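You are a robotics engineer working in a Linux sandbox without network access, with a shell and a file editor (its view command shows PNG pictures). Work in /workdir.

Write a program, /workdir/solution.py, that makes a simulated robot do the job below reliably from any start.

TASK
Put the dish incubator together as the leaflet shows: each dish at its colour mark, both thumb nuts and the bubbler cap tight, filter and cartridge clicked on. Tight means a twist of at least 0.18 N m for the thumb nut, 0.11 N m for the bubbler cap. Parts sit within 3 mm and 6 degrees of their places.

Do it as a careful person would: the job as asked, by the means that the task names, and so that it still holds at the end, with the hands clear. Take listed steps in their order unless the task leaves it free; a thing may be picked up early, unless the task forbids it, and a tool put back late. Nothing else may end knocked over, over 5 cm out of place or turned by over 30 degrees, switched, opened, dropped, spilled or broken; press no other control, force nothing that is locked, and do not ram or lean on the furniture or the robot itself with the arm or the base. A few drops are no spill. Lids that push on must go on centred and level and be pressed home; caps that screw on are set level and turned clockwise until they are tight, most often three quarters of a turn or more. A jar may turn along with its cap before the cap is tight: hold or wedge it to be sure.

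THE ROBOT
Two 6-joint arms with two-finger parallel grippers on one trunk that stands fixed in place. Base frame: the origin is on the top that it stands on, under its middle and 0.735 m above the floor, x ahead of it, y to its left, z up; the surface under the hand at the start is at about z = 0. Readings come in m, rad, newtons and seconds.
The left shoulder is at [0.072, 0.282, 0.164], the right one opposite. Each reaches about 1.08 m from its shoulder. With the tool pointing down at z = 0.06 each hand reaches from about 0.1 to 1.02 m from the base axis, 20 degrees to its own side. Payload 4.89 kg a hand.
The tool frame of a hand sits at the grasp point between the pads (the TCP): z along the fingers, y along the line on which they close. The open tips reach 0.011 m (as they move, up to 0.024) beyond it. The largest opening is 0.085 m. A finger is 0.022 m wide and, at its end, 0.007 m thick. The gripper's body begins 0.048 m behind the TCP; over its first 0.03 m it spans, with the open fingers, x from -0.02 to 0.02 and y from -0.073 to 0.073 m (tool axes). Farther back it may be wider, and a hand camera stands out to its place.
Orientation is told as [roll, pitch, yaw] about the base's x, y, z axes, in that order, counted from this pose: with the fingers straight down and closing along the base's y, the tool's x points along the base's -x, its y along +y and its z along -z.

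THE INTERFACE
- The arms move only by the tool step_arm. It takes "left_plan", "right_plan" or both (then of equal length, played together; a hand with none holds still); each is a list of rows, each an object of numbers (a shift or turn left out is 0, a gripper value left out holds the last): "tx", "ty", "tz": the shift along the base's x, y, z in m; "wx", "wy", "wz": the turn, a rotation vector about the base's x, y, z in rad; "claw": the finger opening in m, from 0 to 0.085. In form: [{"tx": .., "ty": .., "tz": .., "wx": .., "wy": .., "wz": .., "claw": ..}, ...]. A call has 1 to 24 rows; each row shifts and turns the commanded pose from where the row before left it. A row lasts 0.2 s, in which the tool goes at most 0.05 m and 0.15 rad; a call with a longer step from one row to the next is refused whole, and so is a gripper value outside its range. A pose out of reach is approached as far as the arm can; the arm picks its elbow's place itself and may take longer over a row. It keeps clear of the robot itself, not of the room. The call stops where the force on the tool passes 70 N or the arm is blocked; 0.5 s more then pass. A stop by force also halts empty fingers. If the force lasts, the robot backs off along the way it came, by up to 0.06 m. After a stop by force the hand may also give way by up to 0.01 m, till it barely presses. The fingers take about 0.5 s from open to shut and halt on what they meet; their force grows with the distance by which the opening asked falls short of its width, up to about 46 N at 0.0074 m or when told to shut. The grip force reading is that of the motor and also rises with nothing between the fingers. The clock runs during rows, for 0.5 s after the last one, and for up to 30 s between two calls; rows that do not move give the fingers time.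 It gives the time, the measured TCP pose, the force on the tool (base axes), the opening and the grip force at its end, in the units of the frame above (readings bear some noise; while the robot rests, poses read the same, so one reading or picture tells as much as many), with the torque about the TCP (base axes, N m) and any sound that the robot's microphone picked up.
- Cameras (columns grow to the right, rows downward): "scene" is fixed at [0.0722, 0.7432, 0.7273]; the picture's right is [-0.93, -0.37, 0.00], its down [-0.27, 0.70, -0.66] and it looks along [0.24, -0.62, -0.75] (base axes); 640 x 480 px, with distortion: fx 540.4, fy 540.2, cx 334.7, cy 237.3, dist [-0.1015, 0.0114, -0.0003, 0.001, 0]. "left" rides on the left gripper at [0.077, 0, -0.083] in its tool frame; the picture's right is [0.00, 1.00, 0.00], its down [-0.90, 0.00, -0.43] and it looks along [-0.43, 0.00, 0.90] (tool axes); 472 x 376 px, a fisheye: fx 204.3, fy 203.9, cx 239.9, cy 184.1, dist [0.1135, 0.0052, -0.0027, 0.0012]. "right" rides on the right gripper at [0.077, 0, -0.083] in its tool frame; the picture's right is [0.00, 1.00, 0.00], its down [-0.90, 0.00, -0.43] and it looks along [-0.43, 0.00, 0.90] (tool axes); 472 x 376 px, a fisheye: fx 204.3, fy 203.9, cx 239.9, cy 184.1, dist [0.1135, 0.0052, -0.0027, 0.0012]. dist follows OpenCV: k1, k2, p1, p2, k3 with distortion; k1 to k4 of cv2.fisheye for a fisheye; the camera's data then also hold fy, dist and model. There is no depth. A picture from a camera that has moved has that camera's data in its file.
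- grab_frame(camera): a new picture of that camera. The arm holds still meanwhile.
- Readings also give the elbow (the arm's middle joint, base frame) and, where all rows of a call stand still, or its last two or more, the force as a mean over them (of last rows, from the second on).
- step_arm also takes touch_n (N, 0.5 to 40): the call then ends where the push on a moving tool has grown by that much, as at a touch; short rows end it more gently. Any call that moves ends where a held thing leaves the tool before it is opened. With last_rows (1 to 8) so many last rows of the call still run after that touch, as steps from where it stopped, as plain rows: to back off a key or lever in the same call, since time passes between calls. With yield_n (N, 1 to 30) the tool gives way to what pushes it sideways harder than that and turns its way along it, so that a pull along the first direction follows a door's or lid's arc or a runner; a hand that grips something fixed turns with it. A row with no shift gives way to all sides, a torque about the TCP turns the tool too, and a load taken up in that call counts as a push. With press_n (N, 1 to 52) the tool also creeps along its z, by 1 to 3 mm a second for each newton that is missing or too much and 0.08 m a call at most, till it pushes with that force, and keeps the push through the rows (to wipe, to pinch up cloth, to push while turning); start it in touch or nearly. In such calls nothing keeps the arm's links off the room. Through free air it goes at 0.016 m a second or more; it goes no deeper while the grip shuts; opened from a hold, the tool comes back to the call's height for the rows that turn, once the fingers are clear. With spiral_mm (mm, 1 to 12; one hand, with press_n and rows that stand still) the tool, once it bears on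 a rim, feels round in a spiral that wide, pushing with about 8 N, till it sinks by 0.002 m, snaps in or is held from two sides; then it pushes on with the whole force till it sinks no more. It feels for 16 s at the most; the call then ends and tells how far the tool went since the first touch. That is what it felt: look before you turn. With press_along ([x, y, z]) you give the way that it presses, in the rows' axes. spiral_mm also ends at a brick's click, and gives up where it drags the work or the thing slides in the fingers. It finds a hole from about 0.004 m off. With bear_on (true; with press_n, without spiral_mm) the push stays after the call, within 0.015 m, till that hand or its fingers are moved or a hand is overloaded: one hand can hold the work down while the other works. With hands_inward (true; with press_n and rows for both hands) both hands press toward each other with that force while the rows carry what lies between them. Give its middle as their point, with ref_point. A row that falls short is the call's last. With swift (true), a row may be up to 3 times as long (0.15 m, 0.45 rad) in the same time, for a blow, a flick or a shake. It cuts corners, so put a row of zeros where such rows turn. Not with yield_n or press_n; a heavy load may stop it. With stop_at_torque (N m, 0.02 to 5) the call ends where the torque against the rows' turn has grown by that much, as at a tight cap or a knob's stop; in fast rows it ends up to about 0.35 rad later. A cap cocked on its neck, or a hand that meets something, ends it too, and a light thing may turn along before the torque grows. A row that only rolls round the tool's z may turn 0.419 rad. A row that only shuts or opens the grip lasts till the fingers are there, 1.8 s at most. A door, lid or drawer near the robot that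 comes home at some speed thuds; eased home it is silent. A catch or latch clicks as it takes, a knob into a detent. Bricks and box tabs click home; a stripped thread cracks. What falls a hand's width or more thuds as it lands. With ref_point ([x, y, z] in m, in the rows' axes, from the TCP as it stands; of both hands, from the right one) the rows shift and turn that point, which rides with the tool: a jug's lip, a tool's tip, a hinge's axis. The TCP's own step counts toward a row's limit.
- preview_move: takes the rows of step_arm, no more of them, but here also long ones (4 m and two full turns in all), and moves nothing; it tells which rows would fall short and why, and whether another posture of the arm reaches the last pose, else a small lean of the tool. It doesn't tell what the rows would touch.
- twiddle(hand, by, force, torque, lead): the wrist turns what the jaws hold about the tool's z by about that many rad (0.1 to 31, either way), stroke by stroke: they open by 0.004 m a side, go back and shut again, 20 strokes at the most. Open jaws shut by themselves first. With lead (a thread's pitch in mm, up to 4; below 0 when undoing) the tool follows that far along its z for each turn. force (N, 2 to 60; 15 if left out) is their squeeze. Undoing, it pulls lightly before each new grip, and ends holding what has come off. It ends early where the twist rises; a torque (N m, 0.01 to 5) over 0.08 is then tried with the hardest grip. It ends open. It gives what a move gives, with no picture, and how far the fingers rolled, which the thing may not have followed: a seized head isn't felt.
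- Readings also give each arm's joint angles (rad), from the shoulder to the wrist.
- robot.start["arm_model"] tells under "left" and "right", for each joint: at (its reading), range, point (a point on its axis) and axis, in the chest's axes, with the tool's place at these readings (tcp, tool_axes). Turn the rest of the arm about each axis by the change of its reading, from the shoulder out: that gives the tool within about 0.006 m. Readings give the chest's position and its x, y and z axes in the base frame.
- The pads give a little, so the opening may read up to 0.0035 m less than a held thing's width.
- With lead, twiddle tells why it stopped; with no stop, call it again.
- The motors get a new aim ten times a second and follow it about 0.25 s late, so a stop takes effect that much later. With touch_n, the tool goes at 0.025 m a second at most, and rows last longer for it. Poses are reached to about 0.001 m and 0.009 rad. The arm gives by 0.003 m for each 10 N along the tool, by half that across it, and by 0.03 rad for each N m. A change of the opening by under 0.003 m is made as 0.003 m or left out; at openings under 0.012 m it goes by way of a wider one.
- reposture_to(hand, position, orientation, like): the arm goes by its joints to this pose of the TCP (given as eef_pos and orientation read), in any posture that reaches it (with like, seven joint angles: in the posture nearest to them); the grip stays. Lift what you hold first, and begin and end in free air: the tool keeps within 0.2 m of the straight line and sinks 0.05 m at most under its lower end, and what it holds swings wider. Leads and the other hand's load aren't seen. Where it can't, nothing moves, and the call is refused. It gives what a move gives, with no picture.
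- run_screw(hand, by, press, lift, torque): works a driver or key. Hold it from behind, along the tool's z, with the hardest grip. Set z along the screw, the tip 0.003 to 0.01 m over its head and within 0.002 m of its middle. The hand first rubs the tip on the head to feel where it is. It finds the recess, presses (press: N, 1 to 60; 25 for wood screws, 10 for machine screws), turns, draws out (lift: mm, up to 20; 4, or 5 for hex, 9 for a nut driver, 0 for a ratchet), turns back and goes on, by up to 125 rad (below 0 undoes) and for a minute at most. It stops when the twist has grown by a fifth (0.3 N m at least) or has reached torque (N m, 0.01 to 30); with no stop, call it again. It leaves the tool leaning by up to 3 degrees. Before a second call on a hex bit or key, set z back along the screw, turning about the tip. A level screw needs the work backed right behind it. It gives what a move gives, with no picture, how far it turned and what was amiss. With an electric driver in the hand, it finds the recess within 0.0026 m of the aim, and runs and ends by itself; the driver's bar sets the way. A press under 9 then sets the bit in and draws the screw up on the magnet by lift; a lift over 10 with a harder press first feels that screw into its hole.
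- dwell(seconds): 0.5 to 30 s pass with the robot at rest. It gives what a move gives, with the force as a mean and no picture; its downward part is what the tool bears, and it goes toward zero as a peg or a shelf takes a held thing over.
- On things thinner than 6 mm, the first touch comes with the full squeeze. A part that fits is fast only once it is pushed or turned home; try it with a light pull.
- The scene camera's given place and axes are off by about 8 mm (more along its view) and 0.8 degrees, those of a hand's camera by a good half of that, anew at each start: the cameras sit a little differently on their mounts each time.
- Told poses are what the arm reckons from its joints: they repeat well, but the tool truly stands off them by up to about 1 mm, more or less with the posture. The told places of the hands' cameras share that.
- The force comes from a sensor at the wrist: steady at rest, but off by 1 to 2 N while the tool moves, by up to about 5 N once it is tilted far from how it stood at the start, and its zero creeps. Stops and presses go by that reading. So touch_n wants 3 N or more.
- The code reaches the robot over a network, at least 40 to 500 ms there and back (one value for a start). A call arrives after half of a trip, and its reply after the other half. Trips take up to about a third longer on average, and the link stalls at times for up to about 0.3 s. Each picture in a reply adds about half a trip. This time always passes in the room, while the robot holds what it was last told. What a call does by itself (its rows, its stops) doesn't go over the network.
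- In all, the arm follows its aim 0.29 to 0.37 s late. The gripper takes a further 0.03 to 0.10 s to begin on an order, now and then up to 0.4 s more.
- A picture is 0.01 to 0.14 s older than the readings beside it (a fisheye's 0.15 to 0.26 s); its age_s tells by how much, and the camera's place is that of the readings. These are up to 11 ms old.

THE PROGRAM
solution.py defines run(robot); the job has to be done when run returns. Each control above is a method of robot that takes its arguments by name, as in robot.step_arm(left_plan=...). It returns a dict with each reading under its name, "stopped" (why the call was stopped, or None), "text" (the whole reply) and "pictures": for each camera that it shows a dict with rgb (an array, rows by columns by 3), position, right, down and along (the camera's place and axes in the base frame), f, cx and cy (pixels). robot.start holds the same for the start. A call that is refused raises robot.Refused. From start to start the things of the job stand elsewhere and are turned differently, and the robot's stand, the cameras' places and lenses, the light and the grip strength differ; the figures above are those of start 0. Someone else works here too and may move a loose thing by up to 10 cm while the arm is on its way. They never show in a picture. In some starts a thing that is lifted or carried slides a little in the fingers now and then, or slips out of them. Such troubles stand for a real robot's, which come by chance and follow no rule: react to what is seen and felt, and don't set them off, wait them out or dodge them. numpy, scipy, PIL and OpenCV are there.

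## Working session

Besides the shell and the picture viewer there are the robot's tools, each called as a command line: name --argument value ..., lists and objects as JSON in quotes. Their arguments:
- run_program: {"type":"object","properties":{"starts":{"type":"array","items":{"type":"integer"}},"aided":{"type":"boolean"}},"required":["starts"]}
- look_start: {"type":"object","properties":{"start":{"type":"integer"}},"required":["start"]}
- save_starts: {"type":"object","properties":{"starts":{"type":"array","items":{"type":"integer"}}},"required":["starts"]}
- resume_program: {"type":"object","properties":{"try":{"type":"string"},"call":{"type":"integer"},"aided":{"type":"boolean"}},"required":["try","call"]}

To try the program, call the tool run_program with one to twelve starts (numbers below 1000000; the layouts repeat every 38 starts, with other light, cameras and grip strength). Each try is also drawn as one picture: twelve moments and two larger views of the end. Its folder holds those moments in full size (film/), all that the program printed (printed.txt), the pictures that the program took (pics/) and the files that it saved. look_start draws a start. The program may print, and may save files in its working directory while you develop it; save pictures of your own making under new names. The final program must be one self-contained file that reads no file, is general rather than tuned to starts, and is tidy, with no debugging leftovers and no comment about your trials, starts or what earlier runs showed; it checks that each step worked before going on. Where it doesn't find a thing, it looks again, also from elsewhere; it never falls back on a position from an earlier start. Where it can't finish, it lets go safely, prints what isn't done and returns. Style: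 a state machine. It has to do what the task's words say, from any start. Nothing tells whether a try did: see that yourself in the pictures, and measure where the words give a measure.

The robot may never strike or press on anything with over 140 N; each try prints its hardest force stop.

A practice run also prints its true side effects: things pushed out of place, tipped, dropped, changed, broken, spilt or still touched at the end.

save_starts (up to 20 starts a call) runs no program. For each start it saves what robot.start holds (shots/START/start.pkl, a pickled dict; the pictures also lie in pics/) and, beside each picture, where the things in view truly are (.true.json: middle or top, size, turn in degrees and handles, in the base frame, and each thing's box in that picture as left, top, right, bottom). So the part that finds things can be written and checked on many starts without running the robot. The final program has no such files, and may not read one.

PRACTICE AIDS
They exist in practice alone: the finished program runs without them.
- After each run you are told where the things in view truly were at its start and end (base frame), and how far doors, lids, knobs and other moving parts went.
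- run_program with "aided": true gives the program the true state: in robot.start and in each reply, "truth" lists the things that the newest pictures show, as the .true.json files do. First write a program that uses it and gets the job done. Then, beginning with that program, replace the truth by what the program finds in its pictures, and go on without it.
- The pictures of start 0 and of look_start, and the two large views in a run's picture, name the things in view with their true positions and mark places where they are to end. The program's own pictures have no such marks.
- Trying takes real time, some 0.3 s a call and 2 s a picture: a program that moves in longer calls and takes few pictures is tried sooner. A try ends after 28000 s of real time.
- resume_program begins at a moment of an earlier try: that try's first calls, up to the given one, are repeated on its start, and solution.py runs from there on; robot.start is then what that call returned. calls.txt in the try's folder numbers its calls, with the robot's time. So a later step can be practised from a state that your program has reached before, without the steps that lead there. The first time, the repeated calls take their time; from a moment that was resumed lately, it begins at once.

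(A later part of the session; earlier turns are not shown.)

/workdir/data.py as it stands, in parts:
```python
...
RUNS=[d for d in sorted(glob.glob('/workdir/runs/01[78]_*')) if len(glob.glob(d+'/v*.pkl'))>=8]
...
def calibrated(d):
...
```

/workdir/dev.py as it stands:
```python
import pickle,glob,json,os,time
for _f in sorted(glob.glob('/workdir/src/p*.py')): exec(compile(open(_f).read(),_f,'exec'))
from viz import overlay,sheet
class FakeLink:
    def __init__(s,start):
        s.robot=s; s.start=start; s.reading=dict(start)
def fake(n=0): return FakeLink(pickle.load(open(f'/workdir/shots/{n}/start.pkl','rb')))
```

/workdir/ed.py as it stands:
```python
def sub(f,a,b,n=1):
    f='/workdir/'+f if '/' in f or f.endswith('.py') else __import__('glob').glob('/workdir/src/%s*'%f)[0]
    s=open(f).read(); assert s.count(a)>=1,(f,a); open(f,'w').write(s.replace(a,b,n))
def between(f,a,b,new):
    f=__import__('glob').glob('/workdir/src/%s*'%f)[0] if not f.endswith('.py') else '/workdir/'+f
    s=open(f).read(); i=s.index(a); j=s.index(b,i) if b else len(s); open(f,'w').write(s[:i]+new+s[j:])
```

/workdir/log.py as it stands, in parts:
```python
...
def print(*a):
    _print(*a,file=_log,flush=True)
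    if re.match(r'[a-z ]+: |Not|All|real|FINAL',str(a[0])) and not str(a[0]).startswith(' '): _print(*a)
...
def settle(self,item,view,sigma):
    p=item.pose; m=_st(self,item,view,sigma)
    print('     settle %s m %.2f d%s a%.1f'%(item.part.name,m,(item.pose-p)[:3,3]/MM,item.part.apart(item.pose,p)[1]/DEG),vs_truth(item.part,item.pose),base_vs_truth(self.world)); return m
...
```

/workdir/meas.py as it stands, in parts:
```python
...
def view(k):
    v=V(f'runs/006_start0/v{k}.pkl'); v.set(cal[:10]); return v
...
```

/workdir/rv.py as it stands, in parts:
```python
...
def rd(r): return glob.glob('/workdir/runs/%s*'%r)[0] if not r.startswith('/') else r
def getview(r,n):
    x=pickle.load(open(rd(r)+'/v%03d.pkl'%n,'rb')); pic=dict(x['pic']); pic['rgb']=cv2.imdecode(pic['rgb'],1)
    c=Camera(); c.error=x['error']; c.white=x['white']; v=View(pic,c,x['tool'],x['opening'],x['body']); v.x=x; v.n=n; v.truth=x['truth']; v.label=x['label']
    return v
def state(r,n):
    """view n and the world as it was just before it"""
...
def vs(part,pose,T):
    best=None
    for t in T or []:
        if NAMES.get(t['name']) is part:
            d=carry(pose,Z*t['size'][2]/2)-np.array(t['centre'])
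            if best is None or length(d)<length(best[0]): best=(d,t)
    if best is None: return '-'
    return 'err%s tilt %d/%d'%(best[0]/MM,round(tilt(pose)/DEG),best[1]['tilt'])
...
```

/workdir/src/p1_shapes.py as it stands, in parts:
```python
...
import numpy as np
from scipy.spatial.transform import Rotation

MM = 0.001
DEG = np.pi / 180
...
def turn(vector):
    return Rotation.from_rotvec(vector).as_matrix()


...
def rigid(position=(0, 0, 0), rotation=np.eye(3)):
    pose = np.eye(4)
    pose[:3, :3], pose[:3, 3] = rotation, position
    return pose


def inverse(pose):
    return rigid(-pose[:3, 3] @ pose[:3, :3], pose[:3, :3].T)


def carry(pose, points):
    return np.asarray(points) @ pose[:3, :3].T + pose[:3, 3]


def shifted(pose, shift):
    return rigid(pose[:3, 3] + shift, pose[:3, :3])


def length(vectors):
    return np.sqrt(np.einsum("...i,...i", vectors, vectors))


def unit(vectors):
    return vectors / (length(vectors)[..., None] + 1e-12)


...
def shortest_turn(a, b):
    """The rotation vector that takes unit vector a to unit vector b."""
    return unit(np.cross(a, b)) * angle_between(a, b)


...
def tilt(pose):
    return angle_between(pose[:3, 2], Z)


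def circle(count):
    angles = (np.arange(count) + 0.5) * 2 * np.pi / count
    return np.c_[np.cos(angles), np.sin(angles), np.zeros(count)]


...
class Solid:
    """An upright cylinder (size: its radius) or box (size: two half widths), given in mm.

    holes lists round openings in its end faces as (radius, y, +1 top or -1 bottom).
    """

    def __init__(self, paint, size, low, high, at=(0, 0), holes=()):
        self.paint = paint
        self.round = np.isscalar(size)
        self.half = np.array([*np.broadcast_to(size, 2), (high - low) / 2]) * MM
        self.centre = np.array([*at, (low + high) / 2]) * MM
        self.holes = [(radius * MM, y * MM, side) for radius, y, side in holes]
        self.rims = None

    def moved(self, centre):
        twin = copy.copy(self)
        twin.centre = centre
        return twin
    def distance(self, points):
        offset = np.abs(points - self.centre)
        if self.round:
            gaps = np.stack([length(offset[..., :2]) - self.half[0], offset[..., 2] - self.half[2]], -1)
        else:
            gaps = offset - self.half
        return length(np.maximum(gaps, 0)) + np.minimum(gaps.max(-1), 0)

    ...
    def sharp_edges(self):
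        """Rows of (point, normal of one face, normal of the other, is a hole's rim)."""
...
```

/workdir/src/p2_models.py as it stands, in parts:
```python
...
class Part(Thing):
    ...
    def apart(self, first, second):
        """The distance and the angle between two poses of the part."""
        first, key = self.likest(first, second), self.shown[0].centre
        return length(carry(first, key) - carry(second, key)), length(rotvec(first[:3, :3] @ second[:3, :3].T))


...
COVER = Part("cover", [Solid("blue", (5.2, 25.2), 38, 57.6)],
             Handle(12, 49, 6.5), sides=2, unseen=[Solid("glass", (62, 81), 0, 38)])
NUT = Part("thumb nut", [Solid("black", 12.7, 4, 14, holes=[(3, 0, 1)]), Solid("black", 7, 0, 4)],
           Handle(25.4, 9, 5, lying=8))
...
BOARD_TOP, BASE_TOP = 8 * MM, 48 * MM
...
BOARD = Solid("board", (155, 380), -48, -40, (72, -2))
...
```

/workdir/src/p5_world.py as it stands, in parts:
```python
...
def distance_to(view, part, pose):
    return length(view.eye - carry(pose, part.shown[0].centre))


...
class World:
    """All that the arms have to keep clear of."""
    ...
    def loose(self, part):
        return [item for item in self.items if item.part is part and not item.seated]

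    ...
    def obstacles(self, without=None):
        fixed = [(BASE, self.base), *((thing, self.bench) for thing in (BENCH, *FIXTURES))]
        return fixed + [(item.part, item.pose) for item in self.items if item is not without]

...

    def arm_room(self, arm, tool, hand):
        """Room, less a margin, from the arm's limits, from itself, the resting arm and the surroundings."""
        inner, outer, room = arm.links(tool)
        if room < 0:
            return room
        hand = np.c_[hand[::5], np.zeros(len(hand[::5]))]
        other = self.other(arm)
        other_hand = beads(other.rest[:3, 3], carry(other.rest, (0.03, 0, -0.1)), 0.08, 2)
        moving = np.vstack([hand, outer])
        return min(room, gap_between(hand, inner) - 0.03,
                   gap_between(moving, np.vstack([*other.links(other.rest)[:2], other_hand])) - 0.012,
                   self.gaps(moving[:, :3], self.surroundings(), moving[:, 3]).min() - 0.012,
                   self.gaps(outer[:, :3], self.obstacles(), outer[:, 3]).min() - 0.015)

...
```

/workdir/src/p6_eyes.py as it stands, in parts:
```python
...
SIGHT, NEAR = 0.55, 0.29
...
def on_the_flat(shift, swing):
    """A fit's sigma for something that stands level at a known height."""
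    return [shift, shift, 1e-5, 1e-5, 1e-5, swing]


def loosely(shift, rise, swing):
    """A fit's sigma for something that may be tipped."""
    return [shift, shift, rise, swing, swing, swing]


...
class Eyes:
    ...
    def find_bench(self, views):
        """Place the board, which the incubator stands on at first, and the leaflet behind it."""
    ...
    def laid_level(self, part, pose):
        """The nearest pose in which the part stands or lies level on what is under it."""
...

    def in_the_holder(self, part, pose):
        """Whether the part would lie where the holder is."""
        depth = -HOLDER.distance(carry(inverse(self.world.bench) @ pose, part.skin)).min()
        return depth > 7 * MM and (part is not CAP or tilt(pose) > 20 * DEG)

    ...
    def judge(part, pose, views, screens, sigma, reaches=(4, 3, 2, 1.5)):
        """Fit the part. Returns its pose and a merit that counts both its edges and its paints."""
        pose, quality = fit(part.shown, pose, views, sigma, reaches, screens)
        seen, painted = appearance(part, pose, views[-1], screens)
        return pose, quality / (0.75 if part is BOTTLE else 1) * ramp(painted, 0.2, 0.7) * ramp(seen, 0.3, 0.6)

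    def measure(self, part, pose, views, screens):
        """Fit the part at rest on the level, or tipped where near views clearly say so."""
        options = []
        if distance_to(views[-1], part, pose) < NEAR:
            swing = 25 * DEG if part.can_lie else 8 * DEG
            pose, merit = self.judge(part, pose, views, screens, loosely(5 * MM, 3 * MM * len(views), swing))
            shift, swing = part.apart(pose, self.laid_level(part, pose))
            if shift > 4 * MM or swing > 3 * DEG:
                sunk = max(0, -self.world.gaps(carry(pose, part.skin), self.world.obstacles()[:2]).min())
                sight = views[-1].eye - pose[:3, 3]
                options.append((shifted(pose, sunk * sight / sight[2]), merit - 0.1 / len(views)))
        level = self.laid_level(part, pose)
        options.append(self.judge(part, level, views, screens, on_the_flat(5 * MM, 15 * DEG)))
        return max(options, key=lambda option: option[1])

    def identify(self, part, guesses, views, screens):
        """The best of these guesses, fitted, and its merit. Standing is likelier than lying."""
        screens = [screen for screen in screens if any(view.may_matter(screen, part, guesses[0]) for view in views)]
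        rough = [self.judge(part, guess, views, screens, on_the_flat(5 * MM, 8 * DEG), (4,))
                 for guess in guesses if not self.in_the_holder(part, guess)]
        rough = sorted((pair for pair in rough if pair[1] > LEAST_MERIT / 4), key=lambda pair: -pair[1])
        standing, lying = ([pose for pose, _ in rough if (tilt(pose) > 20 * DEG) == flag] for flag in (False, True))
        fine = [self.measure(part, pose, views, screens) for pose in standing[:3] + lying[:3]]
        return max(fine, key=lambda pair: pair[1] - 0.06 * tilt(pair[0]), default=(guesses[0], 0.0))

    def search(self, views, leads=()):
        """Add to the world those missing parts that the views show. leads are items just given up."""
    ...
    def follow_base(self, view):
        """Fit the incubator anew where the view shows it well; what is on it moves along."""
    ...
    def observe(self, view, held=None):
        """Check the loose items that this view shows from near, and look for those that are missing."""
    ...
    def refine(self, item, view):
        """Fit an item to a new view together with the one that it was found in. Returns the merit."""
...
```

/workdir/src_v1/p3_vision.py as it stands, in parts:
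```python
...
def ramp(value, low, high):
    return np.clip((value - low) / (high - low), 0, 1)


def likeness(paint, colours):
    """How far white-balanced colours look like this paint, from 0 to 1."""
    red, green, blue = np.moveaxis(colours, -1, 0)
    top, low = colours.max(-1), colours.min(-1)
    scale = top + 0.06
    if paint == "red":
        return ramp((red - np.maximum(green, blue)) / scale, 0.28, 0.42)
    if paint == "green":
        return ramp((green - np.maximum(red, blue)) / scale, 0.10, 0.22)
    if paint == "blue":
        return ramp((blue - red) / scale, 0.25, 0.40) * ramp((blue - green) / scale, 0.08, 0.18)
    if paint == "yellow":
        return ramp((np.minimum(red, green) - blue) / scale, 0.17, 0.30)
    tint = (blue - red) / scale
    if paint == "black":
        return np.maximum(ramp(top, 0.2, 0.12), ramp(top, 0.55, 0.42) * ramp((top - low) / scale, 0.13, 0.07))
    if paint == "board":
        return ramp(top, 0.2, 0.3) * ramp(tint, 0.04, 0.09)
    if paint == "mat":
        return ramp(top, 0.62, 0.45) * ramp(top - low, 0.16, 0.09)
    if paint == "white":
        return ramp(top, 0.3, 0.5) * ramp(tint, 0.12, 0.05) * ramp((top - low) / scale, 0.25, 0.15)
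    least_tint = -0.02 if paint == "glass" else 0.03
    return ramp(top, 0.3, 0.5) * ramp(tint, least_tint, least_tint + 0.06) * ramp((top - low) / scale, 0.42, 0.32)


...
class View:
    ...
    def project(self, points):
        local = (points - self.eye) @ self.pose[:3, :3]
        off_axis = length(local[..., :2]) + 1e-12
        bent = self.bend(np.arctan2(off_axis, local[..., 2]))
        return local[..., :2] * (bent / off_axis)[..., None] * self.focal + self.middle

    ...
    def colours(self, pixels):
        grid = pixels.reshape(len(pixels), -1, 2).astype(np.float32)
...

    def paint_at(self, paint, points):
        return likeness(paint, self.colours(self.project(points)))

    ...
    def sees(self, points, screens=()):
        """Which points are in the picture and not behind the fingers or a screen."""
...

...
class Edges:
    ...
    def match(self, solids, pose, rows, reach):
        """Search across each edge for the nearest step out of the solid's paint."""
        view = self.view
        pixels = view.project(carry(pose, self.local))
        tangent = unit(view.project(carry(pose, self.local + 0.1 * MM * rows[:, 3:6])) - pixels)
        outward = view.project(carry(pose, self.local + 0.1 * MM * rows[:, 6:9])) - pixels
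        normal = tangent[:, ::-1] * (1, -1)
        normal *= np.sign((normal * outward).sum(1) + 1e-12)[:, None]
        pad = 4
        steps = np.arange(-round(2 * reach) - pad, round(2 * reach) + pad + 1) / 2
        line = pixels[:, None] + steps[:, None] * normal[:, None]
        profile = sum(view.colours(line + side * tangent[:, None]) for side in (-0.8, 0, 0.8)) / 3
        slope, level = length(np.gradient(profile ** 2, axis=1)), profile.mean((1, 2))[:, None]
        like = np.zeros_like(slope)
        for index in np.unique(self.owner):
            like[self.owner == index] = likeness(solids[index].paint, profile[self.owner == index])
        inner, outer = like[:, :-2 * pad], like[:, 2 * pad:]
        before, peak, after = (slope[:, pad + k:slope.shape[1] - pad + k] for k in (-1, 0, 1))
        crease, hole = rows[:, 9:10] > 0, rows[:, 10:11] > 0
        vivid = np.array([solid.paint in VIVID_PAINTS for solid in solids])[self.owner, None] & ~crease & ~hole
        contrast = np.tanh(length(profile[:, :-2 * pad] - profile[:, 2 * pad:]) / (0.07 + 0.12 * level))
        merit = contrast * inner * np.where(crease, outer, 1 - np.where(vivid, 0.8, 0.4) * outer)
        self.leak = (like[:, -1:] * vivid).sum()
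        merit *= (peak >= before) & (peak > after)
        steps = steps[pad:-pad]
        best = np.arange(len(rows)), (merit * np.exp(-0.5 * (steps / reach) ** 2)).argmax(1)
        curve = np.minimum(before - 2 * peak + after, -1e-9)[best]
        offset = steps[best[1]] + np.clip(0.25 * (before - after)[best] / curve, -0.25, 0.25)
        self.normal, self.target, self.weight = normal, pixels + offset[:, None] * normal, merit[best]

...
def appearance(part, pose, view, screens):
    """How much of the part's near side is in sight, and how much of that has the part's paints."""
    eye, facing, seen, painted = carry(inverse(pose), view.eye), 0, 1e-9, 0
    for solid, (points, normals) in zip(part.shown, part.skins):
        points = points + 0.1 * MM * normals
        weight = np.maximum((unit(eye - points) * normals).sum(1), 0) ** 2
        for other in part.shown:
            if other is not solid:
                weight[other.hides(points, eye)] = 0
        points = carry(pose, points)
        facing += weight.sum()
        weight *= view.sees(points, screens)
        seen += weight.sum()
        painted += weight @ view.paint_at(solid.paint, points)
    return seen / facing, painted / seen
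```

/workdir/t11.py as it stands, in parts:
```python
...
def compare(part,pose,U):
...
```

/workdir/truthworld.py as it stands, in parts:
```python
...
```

```bash
cd /workdir && cat data.py | head -40; cat > t16.py <<'EOF'
from rv import *
out=[]
for r in sorted(glob.glob('runs/01[78]*')+glob.glob('runs/02[012]*')):
    for f in sorted(glob.glob(r+'/v*.pkl')):
        try: v=getview(os.path.abspath(r),int(f[-7:-4]))
        except Exception as e: continue
        for t in v.truth or []:
            if t['name']=='thumb nut' and t['tilt']<5:
                p=np.array(t['centre'])+Z*.007+circle(12)*.008
                if length(p[0]-v.eye)<.33 and v.sees(p).all():
                    c=np.median(v.colours(v.project(p)),0); out.append((c.max(),r[5:],v.n,c,t['centre'],unit(v.eye-p[0])))
out.sort(key=lambda o:-o[0]); np.set_printoptions(precision=2)
print(len(out))
for o in out[:30]: print(*o[1:])
print(np.percentile([o[0] for o in out],[10,50,75,90]))
EOF
python3 t16.py
```

```text
from dev import *
exec(open('/workdir/truthworld.py').read())
RUNS=[d for d in sorted(glob.glob('/workdir/runs/01[78]_*')) if len(glob.glob(d+'/v*.pkl'))>=8]
def load(d,cams=None):
    cams=cams or {'left':Camera(),'right':Camera()}; VS=[]; U=[]
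    for f in sorted(glob.glob(d+'/v*.pkl')):
        x=pickle.load(open(f,'rb')); v=View(x['pic'],cams[x['side']],x['tool'],x['opening']); v.side=x['side']; v.label=x['label']; v.truth=x['truth']; VS.append(v)
        for t in x['truth'] or []:
            if not any(t['name']==o['name'] and length(np.subtract(t['centre'],o['centre']))<0.03 for o in U): U.append(t)
    return VS,U,cams
def calibrated(d):
    VS,U,cams=load(d); c=pickle.load(open(d+'/cal.pk','rb'))
    for k in cams: cams[k].error=c[k]
    for v in VS: v.recalibrate()
    L=fake(0); w=World([Arm(L,'left'),Arm(L,'right')]); w.base=w.bench=c['base']; e=Eyes(w); e.marks=c['marks']
    for a in w.arms: L.reading[a.side+'_eef_pos']=a.rest[:3,3]
    for v in VS: v.body=np.vstack([b for a in w.arms for b in a.links(v.tool if a.side==v.side else a.rest)[:2]])[:-4 if v.side=='right' else None]
    for v in VS:
        own,oth=w.arms if v.side=='left' else w.arms[::-1]
        v.body=np.vstack([own.links(v.tool)[0],*oth.links(oth.rest)[:2]])
    return VS,U,w,e
443
022_start6 142 [0.67 0.67 0.68] [0.301, 0.066, 0.093] [-0.39 -0.07  0.92]
022_start6 101 [0.66 0.66 0.67] [0.301, 0.066, 0.093] [-0.35 -0.04  0.93]
022_start6 91 [0.66 0.65 0.66] [0.301, 0.066, 0.093] [-0.36 -0.04  0.93]
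022_start6 130 [0.65 0.65 0.66] [0.301, 0.066, 0.093] [-0.34 -0.03  0.94]
022_start6 105 [0.64 0.63 0.64] [0.301, 0.066, 0.093] [-0.49 -0.    0.87]
022_start6 118 [0.63 0.63 0.64] [0.301, 0.066, 0.093] [-0.34 -0.03  0.94]
022_start6 63 [0.63 0.62 0.63] [0.213, 0.063, 0.099] [-0.33  0.13  0.93]
022_start6 81 [0.62 0.62 0.63] [0.301, 0.066, 0.093] [-0.36 -0.04  0.93]
022_start6 149 [0.62 0.61 0.62] [0.213, 0.063, 0.099] [-0.33  0.13  0.93]
022_start6 72 [0.61 0.61 0.61] [0.301, 0.066, 0.093] [-0.37 -0.05  0.93]
022_start4 105 [0.58 0.57 0.59] [0.312, 0.061, 0.093] [-0.39  0.07  0.92]
022_start6 144 [0.59 0.58 0.58] [0.213, 0.063, 0.099] [-0.26 -0.34  0.9 ]
022_start6 158 [0.58 0.57 0.58] [0.301, 0.066, 0.093] [-0.38 -0.05  0.93]
022_start6 104 [0.57 0.56 0.56] [0.213, 0.063, 0.099] [-0.31 -0.35  0.88]
022_start6 106 [0.56 0.55 0.56] [0.213, 0.063, 0.099] [-0.24 -0.23  0.95]
022_start6 124 [0.56 0.55 0.55] [0.301, 0.066, 0.093] [-0.34 -0.03  0.94]
022_start4 72 [0.55 0.54 0.55] [0.312, 0.061, 0.093] [-0.36  0.03  0.93]
022_start4 91 [0.54 0.54 0.55] [0.312, 0.061, 0.093] [-0.42 -0.05  0.91]
022_start6 132 [0.55 0.55 0.55] [0.213, 0.063, 0.099] [-0.26 -0.17  0.95]
022_start6 150 [0.54 0.54 0.54] [0.213, 0.063, 0.099] [-0.32 -0.08  0.94]
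022_start6 49 [0.54 0.54 0.54] [0.301, 0.066, 0.093] [-0.51 -0.01  0.86]
022_start4 64 [0.53 0.53 0.54] [0.312, 0.061, 0.093] [-0.39  0.07  0.92]
022_start6 58 [0.53 0.53 0.53] [0.213, 0.063, 0.099] [-0.22 -0.28  0.93]
022_start6 47 [0.53 0.52 0.53] [0.213, 0.063, 0.099] [-0.44  0.21  0.87]
022_start4 39 [0.52 0.52 0.53] [0.224, 0.062, 0.099] [-0.42  0.19  0.89]
022_start6 82 [0.52 0.52 0.52] [0.301, 0.066, 0.093] [-0.43 -0.27  0.86]
022_start6 73 [0.52 0.52 0.52] [0.301, 0.066, 0.093] [-0.43 -0.27  0.86]
022_start4 54 [0.51 0.51 0.52] [0.312, 0.061, 0.093] [-0.48 -0.04  0.88]
022_start6 145 [0.52 0.52 0.52] [0.213, 0.063, 0.099] [-0.22 -0.28  0.93]
022_start4 95 [0.51 0.5  0.51] [0.312, 0.061, 0.093] [-0.49 -0.04  0.87]
[0.17 0.31 0.41 0.49]
```

```bash
cd /workdir && cp -r src src_v2 && cat t11.py t14.py t15.py | head -120; cat dev.py | head -30; cat truthworld.py
```

```text
from data import *
import sys
np.set_printoptions(precision=1,suppress=True,linewidth=200)
def compare(part,pose,U):
    best=None
    for t in U:
        if NAMES.get(t['name']) is part:
            tp=truth_pose(t); mid=Z*t['size'][2]/2
            d=carry(pose,mid)-np.array(t['centre'])
            if best is None or length(d)<length(best[0]): best=(d,t)
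    if best is None: return 999,0,0,0
    d,t=best
    yaw=wrap(np.arctan2(pose[1,2],pose[0,2])-t['yaw']*DEG,np.pi/2) if t['tilt']>60 else wrap(heading(pose)-t['yaw']*DEG,np.pi/2) if part.sides else 0
    if t['tilt']>60 and not part.sides: yaw=0
    return length(d[:2])/MM,d[2]/MM,tilt(pose)/DEG-t['tilt'],yaw/DEG
if __name__=='__main__':
  false=[];bad=[]
  for d in RUNS:
    VS,U,w,e=calibrated(d); half=[v for v in VS if v.label=='half']
    t=time.time(); e.find_bench(half+VS[:2]); L=[t for t in U if 'leaflet' in t['name']][0]
    print(d[-2:],'bench',(w.bench-w.base)[:2,3]/MM,'%.1f'%((heading(w.bench)-heading(w.base))/DEG),'leaflet %d true %d'%(w.leaflet_shift/MM,carry(inverse(w.bench),L['centre'])[1]/MM),'%.1fs'%(time.time()-t),end=' ')
    t=time.time(); f=e.search(half); print('%.1fs n%d'%(time.time()-t,len(f)),end=' ')
    for pose,m,part,v,_,_ in f:
        it=[i for i in w.items if i.pose is pose]; c=compare(part,pose,U)
        if it: it[0].m=m; it[0].v=v
        if c[0]>15 and m>0.24: false.append((m,overlay(v,part.shown,pose,45),'%s %s %.2f'%(d[-2:],part.name,m)))
    print('missing',[p.name for p in w.missing()] if len(half)>1 else '-')
    for i in w.items:
        c=compare(i.part,i.pose,U)
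        if c[0]>3.5 or abs(c[1])>4 or abs(c[2])>10 or abs(c[3])>8 or i.m<0.48:
            print('    BAD',i.part.name,'%.2f'%i.m,np.array(c)); bad.append((overlay(i.v,i.part.shown,i.pose),'%s %s %.2f'%(d[-2:],i.part.name,i.m)))
  false.sort(key=lambda x:-x[0]); bad=bad[:18]; bad+=[x[1:] for x in false[:30-len(bad)]]
  sheet([b[0] for b in bad],6,labels=[b[1] for b in bad])
from t11 import *
bad=[]
for d in RUNS:
    VS,U,w,e=calibrated(d); half=[v for v in VS if v.label=='half']
    e.find_bench(half+VS[:2]); e.search(half); out=d[-2:]; b0=w.base
    for v in VS:
        if v.label in ('rest','half'): continue
        before=set(w.items); w.base=b0; t=time.time(); e.observe(v); 
        out+=' %s:%.1fs+%d-%d'%(v.label[:3],time.time()-t,len(set(w.items)-before),len(before-set(w.items)))
        if w.base is not b0: out+='[%.1f]'%(length((w.base-b0)[:3,3])/MM)
        for i in w.items:
            c=compare(i.part,i.pose,U)
            if i not in before and (c[0]>2 or abs(c[1])>2.5 or abs(c[2])>4 or abs(c[3])>6):
                print('    BAD',v.label,i.part.name,'%.2f'%i.distance,np.array(c)); bad.append((overlay(i.view,i.part.shown,i.pose),'%s %s %s'%(d[-2:],v.label[:3],i.part.name)))
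    print(out,'missing',[p.name for p in w.missing()])
sheet([b[0] for b in bad[:30]],6,labels=[b[1] for b in bad])
from t11 import *
ims=[]
for d in RUNS:
    VS,U,w,e=calibrated(d); half=[v for v in VS if v.label=='half']; e.find_bench(half+VS[:2])
    w.items=[i for i in truth_items(U) if i.part is not BOTTLE]; keep=list(w.items); out=d[-2:]
    for i in keep:
        if tilt(i.pose)>1: w.items.remove(i)
    w.items=keep=[i for i in keep if tilt(i.pose)<1]; w.missing=lambda:[BOTTLE] 
    b=[t for t in U if 'bottle' in t['name']]; c=np.array(b[0]['centre']) if b else np.zeros(3)
    for v in VS:
        if v.label=='rest': continue
        w.items=list(keep); f=e.search([v]); vis=v.sees(c+np.array([[0,0,.034],[0,0,0]]),e.screens(w.items[-1])).all() and length(v.eye-c)<0.45
        tr=[m for p,m,*_ in f if compare(BOTTLE,p,U)[0]<8 and abs(compare(BOTTLE,p,U)[2])<20]; fa=[(m,p) for p,m,*_ in f if compare(BOTTLE,p,U)[0]>=8]
        if vis: out+=' %s(%d):%d'%(v.label[:3],length(v.eye-c)*100,100*max(tr,default=0))
        for m,p in fa:
            if m>0.3: ims.append((m,overlay(v,BOTTLE.shown,p),'%s %s %.2f'%(d[-2:],v.label[:3],m)))
    print(out)
ims.sort(key=lambda x:-x[0]); print(len(ims)); sheet([b[1] for b in ims[:18]],6,labels=[b[2] for b in ims])
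import pickle,glob,json,os,time
for _f in sorted(glob.glob('/workdir/src/p*.py')): exec(compile(open(_f).read(),_f,'exec'))
from viz import overlay,sheet
class FakeLink:
    def __init__(s,start):
        s.robot=s; s.start=start; s.reading=dict(start)
def fake(n=0): return FakeLink(pickle.load(open(f'/workdir/shots/{n}/start.pkl','rb')))
NAMES={'dish plate':PLATE,'chamber cover':COVER,'thumb nut':NUT,'humidifier bottle':BOTTLE,'bubbler cap':CAP,'gas filter':FILTER,'carbon cartridge':CARTRIDGE,**{c+' culture dish':DISHES[c] for c in COLOURS}}
def truth_pose(t):
    part=NAMES[t['name']]; h=t['size'][2]; c=np.array(t['centre'])
    if t['tilt']>25: R=turn(Z*t['yaw']*DEG)@turn(Y*t['tilt']*DEG)
    else: R=turn(Z*(t['yaw']-(90 if part is COVER else 0))*DEG)
    p=c-R[:,2]*h/2
    if t['tilt']==0: p[2]=t['foot_top_z'][0]
    return rigid(p,R)
def truth_base(T):
    b=[t for t in T if t['name']=='incubator kit board'][0]
    R=turn(Z*(b['yaw']+90)*DEG); p=np.array(b['centre'])-R@np.array([.072,-.002,0]); p[2]=.048
    return rigid(p,R)
def truth_items(T): return [Item(NAMES[t['name']],truth_pose(t)) for t in T if t['name'] in NAMES]
```

```bash
cd /workdir && (python3 t14.py > t14_before.txt 2>&1 &) ; python3 t11.py > t11_before.txt 2>&1; sleep 45; cat > e1.py <<'EOF'
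from ed import *
sub('p3','''def likeness(paint, colours):
    """How far white-balanced colours look like this paint, from 0 to 1."""''','''def likeness(paint, colours, sheen=0.0):
    """How far white-balanced colours look like this paint, from 0 to 1. A sheen makes black look grey."""''')
sub('p3','''        return np.maximum(ramp(top, 0.2, 0.12), ramp(top, 0.55, 0.42) * ramp((top - low) / scale, 0.13, 0.07))''',
'''        grey = ramp(top, 0.55, 0.42) * ramp((top - low) / scale, 0.13, 0.07)
        shining = ramp(top - sheen, 0.55, 0.42) * ramp((top - low) / scale, 0.07, 0.04)
        return np.maximum.reduce([ramp(top, 0.2, 0.12), grey, shining])''')
sub('p3','''    def paint_at(self, paint, points):
        return likeness(paint, self.colours(self.project(points)))''','''    def paint_at(self, paint, points, sheen=0.0):
        return likeness(paint, self.colours(self.project(points)), sheen)''')
sub('p3','''        like = np.zeros_like(slope)
        for index in np.unique(self.owner):
            like[self.owner == index] = likeness(solids[index].paint, profile[self.owner == index])
        inner, outer = like[:, :-2 * pad], like[:, 2 * pad:]
''','''        inner, outer = np.zeros((2, len(rows), len(steps) - 2 * pad))
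        for index in np.unique(self.owner):
            solid, own = solids[index], self.owner == index
            inner[own] = likeness(solid.paint, profile[own, :-2 * pad], solid.sheen)
            outer[own] = likeness(solid.paint, profile[own, 2 * pad:])
''')
sub('p3','self.leak = (like[:, -1:] * vivid).sum()','self.leak = (outer[:, -1:] * vivid).sum()')
sub('p3','painted += weight @ view.paint_at(solid.paint, points)','painted += weight @ view.paint_at(solid.paint, points, solid.sheen)')
sub('p1','''    holes lists round openings in its end faces as (radius, y, +1 top or -1 bottom).
    """

    def __init__(self, paint, size, low, high, at=(0, 0), holes=()):
        self.paint = paint
''','''    holes lists round openings in its end faces as (radius, y, +1 top or -1 bottom).
    sheen is how much lighter it may look where it mirrors a lamp.
    """

    def __init__(self, paint, size, low, high, at=(0, 0), holes=(), sheen=0.0):
        self.paint, self.sheen = paint, sheen
''')
sub('p2','Solid("black", 12.7, 4, 14, holes=[(3, 0, 1)])','Solid("black", 12.7, 4, 14, holes=[(3, 0, 1)], sheen=0.26)')
sub('p5','''    def arm_room(self''','''    def bears(self, part, pose):
        """Whether something holds the part up on every side of its middle."""
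        points = carry(pose, part.skin)
        gaps = [thing.distance(carry(inverse(place), points)) for thing, place in self.obstacles() if thing is not part]
        levers = points[np.min(gaps, axis=0) < 3 * MM] - carry(pose, part.middle)
        return (levers @ circle(12).T > -3 * MM).any(0).all()

    def arm_room(self''')
sub('p6','''                options.append((shifted(pose, sunk * sight / sight[2]), merit - 0.1 / len(views)))
''','''                tipped = shifted(pose, sunk * sight / sight[2])
                doubt = 0.1 / len(views) if part.can_lie or self.world.bears(part, tipped) else 0.3
                options.append((tipped, merit - doubt))
''')
EOF
python3 e1.py; (python3 t14.py > t14_after.txt 2>&1 &) ; python3 t11.py > t11_after.txt 2>&1; sleep 60; for f in t11 t14; do for k in before after; do echo == $f $k $(wc -l < ${f}_$k.txt); grep -E "BAD|missing \['" ${f}_$k.txt | sed -E 's/ .*missing/ missing/' | cut -c1-90| paste -sd'|' | tr -s ' '; done; done
```

```text
== t11 before 24
70 missing ['dish plate', 'bottle']| BAD bubbler cap 0.69 [25.6 -0. -0. 0. ]|43 missing ['thumb nut']| BAD dish plate 0.64 [ 4.4 -6.5 -9. 0.9]| BAD cartridge 0.46 [ 4.5 -0.2 -0. 0. ]| BAD thumb nut 0.74 [ 4.4 9.5 46. 0. ]| BAD bottle 0.64 [ 1.9 0. 0. 13.5]| BAD dish plate 0.61 [ 5.5 -6.5 -7. 0.5]| BAD cartridge 0.45 [ 0.5 -0.2 0. 0. ]| BAD thumb nut 0.41 [0.7 0. 0. 0. ]| BAD bottle 0.76 [ 0.7 -0. 0. 10.2]| BAD dish plate 0.65 [ 4.9 -6.5 -6. 1.2]
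== t11 after 25
70 missing ['dish plate', 'bottle']| BAD bubbler cap 0.69 [25.6 -0. -0. 0. ]|43 missing ['thumb nut']| BAD dish plate 0.64 [ 4.4 -6.5 -9. 0.9]| BAD cartridge 0.46 [ 4.5 -0.2 -0. 0. ]| BAD thumb nut 0.40 [323.8 -2.5 90. 0. ]| BAD thumb nut 0.74 [ 4.4 9.5 46. 0. ]| BAD bottle 0.64 [ 1.9 0. 0. 13.5]| BAD dish plate 0.61 [ 5.5 -6.5 -7. 0.5]| BAD thumb nut 0.50 [473.5 -8. 0. 0. ]| BAD cartridge 0.45 [ 0.5 -0.2 0. 0. ]| BAD bottle 0.76 [ 0.7 -0. 0. 10.2]| BAD dish plate 0.65 [ 4.9 -6.5 -6. 1.2]
== t14 before 19
 BAD cal dish plate 0.30 [ 1.3 1.5 -11. 6.6]|70 missing ['bottle']|44 missing ['thumb nut']|46 missing ['red dish', 'thumb nut', 'cartridge']| BAD dish plate dish plate 0.21 [ 0.6 0.9 -4.3 0.4]| BAD thumb nut thumb nut 0.21 [ 1.7 -1.7 -28.5 0. ]| BAD cal bottle 0.27 [ 1.1 -0. 0. 6.9]| BAD cover cover 0.17 [1.1 2.8 2. 0.4]
== t14 after 0
```

```bash
cd /workdir && sleep 30; grep -E "BAD|missing \['" t14_after.txt | sed -E 's/ .*missing/ missing/' | cut -c1-90| paste -sd'|' | tr -s ' '; cat t14_before.txt | head -8 | cut -c1-250
```

```text
 BAD cal dish plate 0.30 [ 1.3 1.5 -11. 6.6]|70 missing ['bottle']| BAD bottle thumb nut 0.37 [132.8 5.5 90. 0. ]|44 missing ['thumb nut']|46 missing ['red dish', 'cartridge']| BAD dish plate dish plate 0.22 [ 0.7 -6.5 -7. -0.1]| BAD thumb nut thumb nut 0.21 [ 1.7 -1.6 -30.6 0. ]| BAD cal bottle 0.27 [ 1.1 -0. 0. 6.9]| BAD cover cover 0.17 [1.1 2.8 2. 0.4]| BAD dish plate dish plate 0.22 [ 1.5 -6.5 -6. -0.3]
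39 cal:0.7s+2-2[0.9] cal:0.1s+0-0[1.0] cal:0.1s+0-0[1.1] cov:0.2s+1-1 dis:0.2s+1-1 bot:0.2s+0-0[0.8] cal:0.1s+0-0[0.2] cal:0.1s+0-0[0.1] cal:0.1s+0-0[0.1] bub:0.3s+1-1 car:0.8s+2-2 thu:0.8s+3-3 yel:0.4s+3-3[0.3] missing []
49 cal:0.2s+1-1[0.5] cal:0.0s+0-0[0.4] cal:0.0s+0-0[0.5] cov:0.1s+1-1 dis:0.1s+1-1 bot:1.9s+4-4 cal:0.0s+0-0[0.1] cal:0.1s+0-0[0.2] cal:0.0s+0-0[0.2] bub:0.6s+1-1 car:0.6s+0-0 thu:1.7s+6-6 yel:0.1s+0-0[0.5] missing []
    BAD cal dish plate 0.30 [  1.3   1.5 -11.    6.6]
70 cal:0.4s+1-0[0.8] cal:0.2s+0-0[1.0] cal:0.3s+0-0[1.0] cov:0.2s+1-1 dis:0.3s+2-2 cal:0.1s+0-0[0.1] cal:0.1s+0-0[0.2] cal:0.1s+0-0[0.1] bub:1.1s+2-2 car:0.2s+0-0 thu:1.1s+2-2 missing ['bottle']
38 cal:0.1s+0-0[0.9] cal:0.1s+0-0[1.0] cal:0.7s+1-1[1.0] cov:0.2s+1-1 dis:0.1s+1-1 bot:0.0s+0-0 cal:0.1s+0-0[0.1] cal:0.3s+1-1[0.0] cal:0.1s+0-0[0.0] bub:1.2s+3-3 car:0.0s+0-0 thu:1.9s+6-6 yel:0.1s+0-0[0.7] missing []
40 cal:0.6s+1-1[0.1] cal:0.0s+0-0[0.1] cal:0.2s+1-1[0.2] cov:0.2s+1-1 dis:0.2s+1-1 bot:1.6s+3-3 cal:0.1s+0-0[0.1] cal:0.1s+0-0[0.2] cal:0.0s+0-0[0.1] bub:0.3s+1-1 car:0.2s+0-0 thu:0.9s+4-4 yel:0.8s+1-1[0.8] missing []
41 cal:0.1s+0-0[0.2] cal:0.2s+1-1[0.1] cal:0.6s+1-1[0.1] cov:0.2s+1-1 dis:0.2s+1-1 bot:0.1s+0-0[0.3] cal:0.2s+0-0[0.1] cal:0.1s+0-0[0.1] cal:0.1s+0-0[0.1] bub:0.7s+2-2 car:0.6s+1-1 thu:1.3s+4-4 yel:0.4s+2-2[0.4] missing []
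42 cal:0.3s+1-1[0.2] cal:0.0s+0-0[0.2] cal:0.0s+0-0[0.2] cov:0.2s+1-1 dis:0.1s+0-0[0.2] bot:2.9s+8-8 cal:0.0s+0-0[0.1] cal:0.0s+0-0[0.1] cal:0.1s+0-0[0.1] bub:0.9s+1-1 car:0.1s+0-0 thu:1.3s+1-1 yel:0.1s+0-0[0.2] missing []
```

```bash
cd /workdir && cat > e1.py <<'EOF'
from ed import *
sub('p6','if shift > 4 * MM or swing > 3 * DEG:','if shift > 4 * MM or swing > max(3 * DEG, 3 * MM / part.bound):')
EOF
python3 e1.py; cat > t17.py <<'EOF'
from t11 import *
_b=World.bears
def bears(self,part,pose):
    points = carry(pose, part.skin)
    gaps = np.min([thing.distance(carry(inverse(place), points)) for thing, place in self.obstacles() if thing is not part],axis=0)
    lev=(points-carry(pose,part.middle))@circle(12).T>-3*MM
    need=max(gaps[lev[:,k]].min() for k in range(12)); c=compare(part,pose,U)
    LOG.append((part.name,tilt(pose)/DEG,tilt(pose)/DEG-c[2],need/MM,np.array(c))); return True
World.bears=bears
for d in RUNS:
    VS,U,w,e=calibrated(d); half=[v for v in VS if v.label=='half']; LOG=[]
    e.find_bench(half+VS[:2]); e.search(half); b0=w.base
    for v in VS:
        if v.label in ('rest','half'): continue
        before=set(w.items); w.base=b0; LOG=[]; e.observe(v)
        for i in w.items:
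            if i not in before and not i.part.can_lie and tilt(i.pose)>DEG:
                for l in LOG:
                    if abs(l[1]-tilt(i.pose)/DEG)<1e-6: print(d[-2:],v.label,l[0],'fit %.1f true %.1f need %.1f'%l[1:4],l[4]); break
EOF
python3 t17.py; python3 t11.py >/dev/null
```

```text
70 dish plate dish plate fit 10.8 true 11.0 need 0.1 [ 0.8  0.1 -0.2  0.4]
46 cover cover fit 10.2 true 0.0 need 4.2 [ 3.8  4.9 10.2  0.4]
47 dish plate dish plate fit 2.7 true 7.0 need 4.9 [ 0.6  0.9 -4.3  0.4]
50 cover cover fit 6.0 true 4.0 need 1.4 [1.1 2.8 2.  0.4]
51 dish plate dish plate fit 4.4 true 6.0 need 3.5 [ 1.   0.9 -1.6  0. ]
```

View /workdir/view/a.png

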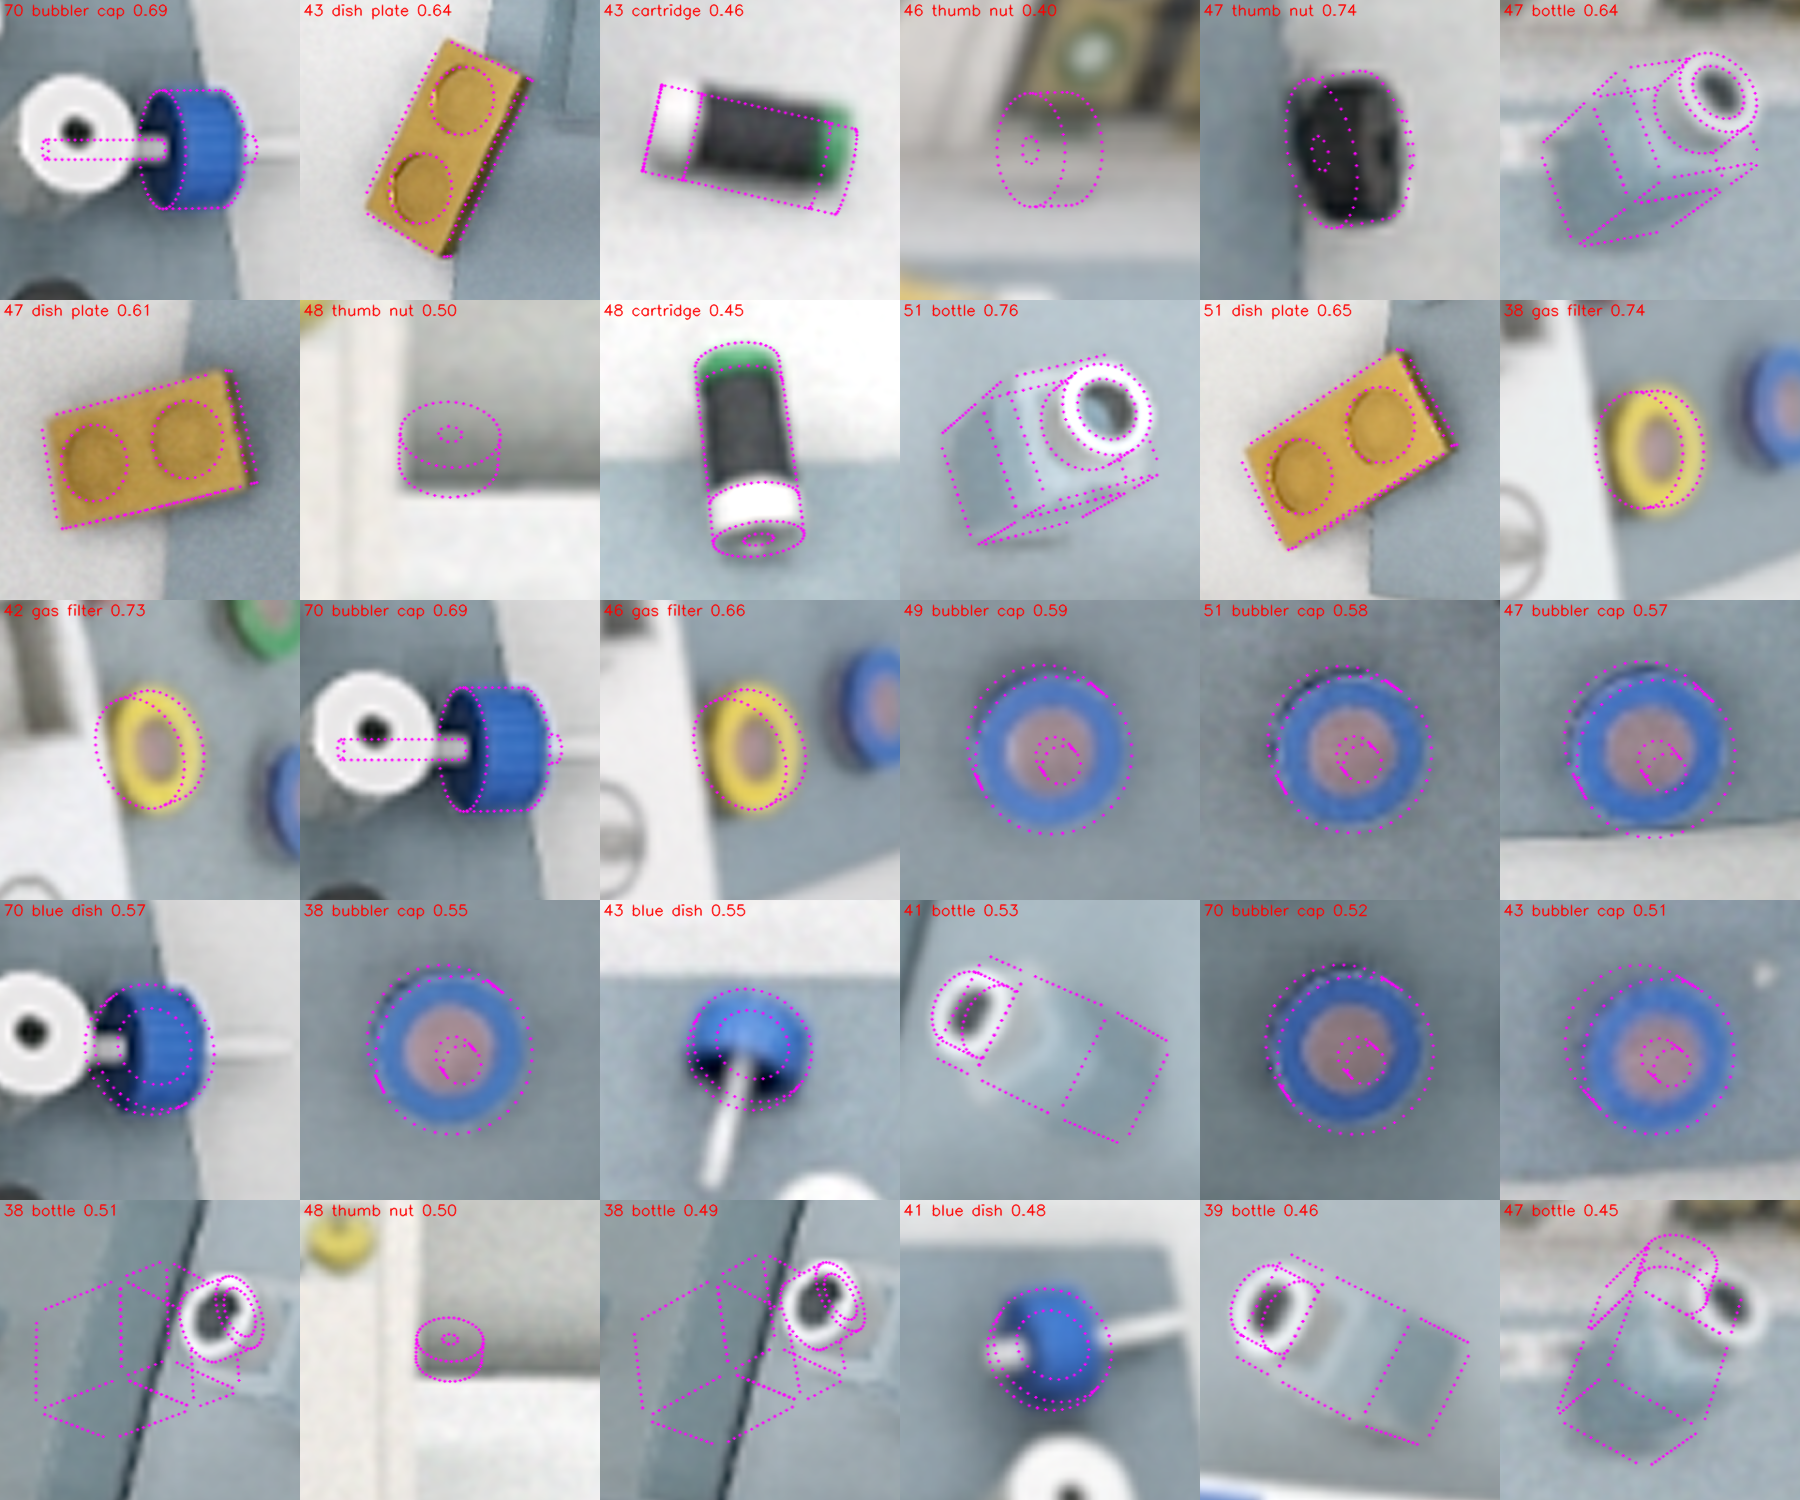

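```bash
cd /workdir && cat > e1.py <<'EOF'
from ed import *
sub('p3','''        inner, outer = np.zeros((2, len(rows), len(steps) - 2 * pad))
        for index in np.unique(self.owner):
            solid, own = solids[index], self.owner == index
            inner[own] = likeness(solid.paint, profile[own, :-2 * pad], solid.sheen)
            outer[own] = likeness(solid.paint, profile[own, 2 * pad:])
''','''        like = np.zeros_like(slope)
        for index in np.unique(self.owner):
            solid, own = solids[index], self.owner == index
            sheen = np.clip(np.percentile(profile[own, 0], 75) - 0.38, 0, solid.sheen)
            like[own] = likeness(solid.paint, profile[own], sheen)
        inner, outer = like[:, :-2 * pad], like[:, 2 * pad:]
''')
sub('p3','self.leak = (outer[:, -1:] * vivid).sum()','self.leak = (like[:, -1:] * vivid).sum()')
between('p5','    def bears(self','    def arm_room(self','')
between('p6','    def measure(self','    def identify(self','''    def measure(self, part, pose, views, screens):
        """Fit the part at rest on the level or on the board's edge, or tipped where near views clearly say so."""
        options, level = [], self.laid_level(part, pose)
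        if distance_to(views[-1], part, pose) < NEAR:
            swing, doubt = (25 * DEG, 0.1 / len(views)) if part.can_lie else (8 * DEG, 0.25)
            pose, merit = self.judge(part, pose, views, screens, loosely(5 * MM, 3 * MM * len(views), swing))
            level = self.laid_level(part, pose)
            shift, swing = part.apart(pose, level)
            if shift > 4 * MM or swing > max(3 * DEG, 3 * MM / part.bound):
                sunk = max(0, -self.world.gaps(carry(pose, part.skin), self.world.obstacles()[:2]).min())
                sight = views[-1].eye - pose[:3, 3]
                options.append((shifted(pose, sunk * sight / sight[2]), merit - doubt))
        level, merit = self.judge(part, level, views, screens, on_the_flat(5 * MM, 15 * DEG))
        sunk = self.over_board(carry(level, part.skin), -4 * MM).any() and level[2, 3] < BOARD_TOP / 2
        options.append((level, merit - 0.15 * sunk))
        if not part.can_lie and tilt(self.propped(part, level)) > 1 * DEG:
            for _ in range(2):
                level, merit = self.judge(part, self.propped(part, level), views, screens, on_the_flat(5 * MM, 5 * DEG))
            options.append((level, merit))
        return max(options, key=lambda option: option[1])

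''')
sub('p6','''    def in_the_holder(self''','''    def over_board(self, points, margin):
        offsets = carry(inverse(self.world.bench), points) - BOARD.centre
        return (np.abs(offsets) < BOARD.half + margin)[:, :2].all(1)

    def propped(self, part, pose):
        """The pose in which a flat-bottomed part rests here, perhaps with one end on the board."""
        foot, level = part.solids[-1], turn(shortest_turn(pose[:3, 2], Z)) @ pose[:3, :3]
        rim = foot.sharp_edges()[:, :3] * (1, 1, 0) @ level.T
        floors = BOARD_TOP * self.over_board(rim + pose[:3, 3], 3 * MM)
        slope_x, slope_y, height = linprog(Z, -(rim + Z), -floors, bounds=(None, None)).x
        return rigid((*pose[:2, 3], height), turn((slope_y, -slope_x, 0)) @ level)

    def in_the_holder(self''')
sub('p1','from scipy.spatial','from scipy.optimize import linprog\nfrom scipy.spatial')
EOF
python3 e1.py; python3 t14.py > t14_after.txt 2>&1 & python3 t11.py > t11_after.txt 2>&1; wait; for f in t11 t14; do for k in after; do echo == $f $k $(wc -l < ${f}_$k.txt); grep -E "BAD|missing \['|Error" ${f}_$k.txt | sed -E 's/ .*missing/ missing/' | cut -c1-90| paste -sd'|' | tr -s ' '; done; done
cat > t18.py <<'EOF'
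from rv import *
for r in ['022_start0','022_start3','022_start4','022_start6']:
    for f in sorted(glob.glob(rd(r)+'/v*.pkl'))[:70]:
        n=int(f[-7:-4]); v=getview(r,n)
        if v.label=='check' and v.x['part']=='thumb nut':
            v,w,e=state(r,n); e.follow_base(v)
            for it in w.items:
                if it.part is NUT and it.seated: print(r,n,'%.2f'%e.settle(it,v,on_the_flat(3*MM,5*DEG)),vs(NUT,it.pose,v.truth))
        if v.label=='approach' and v.x['part']=='cover':
            v,w,e=state(r,n); e.observe(v); it=w.loose(COVER)[0]; print(r,n,'cover %.2f'%e.refine(it,v),vs(COVER,it.pose,v.truth))
EOF
python3 t18.py
```

```text
== t11 after 21
70 missing ['dish plate', 'bottle']| BAD bubbler cap 0.69 [25.6 -0. -0. 0. ]|43 missing ['thumb nut']| BAD cartridge 0.46 [ 4.5 -0.2 -0. 0. ]| BAD thumb nut 0.74 [ 4.4 9.5 46. 0. ]| BAD bottle 0.64 [ 1.9 0. 0. 13.5]| BAD cartridge 0.45 [ 0.5 -0.2 0. 0. ]| BAD thumb nut 0.41 [0.7 0. 0. 0. ]| BAD bottle 0.76 [ 0.7 -0. 0. 10.2]
== t14 after 18
70 missing ['bottle']| BAD cal thumb nut 0.50 [324. -2.5 90. 0. ]|44 missing ['thumb nut']| BAD bottle thumb nut 0.20 [ 1.9 1.1 12.9 0. ]|46 missing ['red dish', 'cartridge']| BAD thumb nut thumb nut 0.21 [ 1.7 -1.7 -28.5 0. ]| BAD cal bottle 0.27 [ 1.1 -0. 0. 6.9]
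022_start0 30 cover 0.84 err[ 0.6  0.3 -0. ] tilt 0/0
022_start0 35 0.85 err[-0.1 -0.3  0. ] tilt 0/0
022_start0 39 0.05 err[-0.5 -0.4 -0.1] tilt 0/0
022_start0 39 0.41 err[0.3 0.1 0. ] tilt 0/0
022_start3 30 cover 0.68 err[ 0.1 -1.7 -0. ] tilt 0/0
022_start3 35 0.85 err[ 0.2 -1.   0. ] tilt 0/0
022_start4 30 cover 0.70 err[ 0.3  1.6 -0. ] tilt 0/0
022_start4 35 0.85 err[-0.7  0.5  0. ] tilt 0/0
022_start4 39 0.00 err[-0.2  1.1  0.3] tilt 0/0
022_start4 39 0.47 err[ 0.7 -0.3  0. ] tilt 0/0
022_start6 34 cover 0.77 err[ 0.9  1.1 -0. ] tilt 0/0
022_start6 37 cover 0.78 err[ 0.4 -0.1 -0. ] tilt 0/0
022_start6 42 0.84 err[0.2 0.4 0. ] tilt 0/0
022_start6 47 0.05 err[ 0.2 -0.3  0.4] tilt 0/0
022_start6 47 0.41 err[ 0.7 -0.4  0. ] tilt 0/0
```

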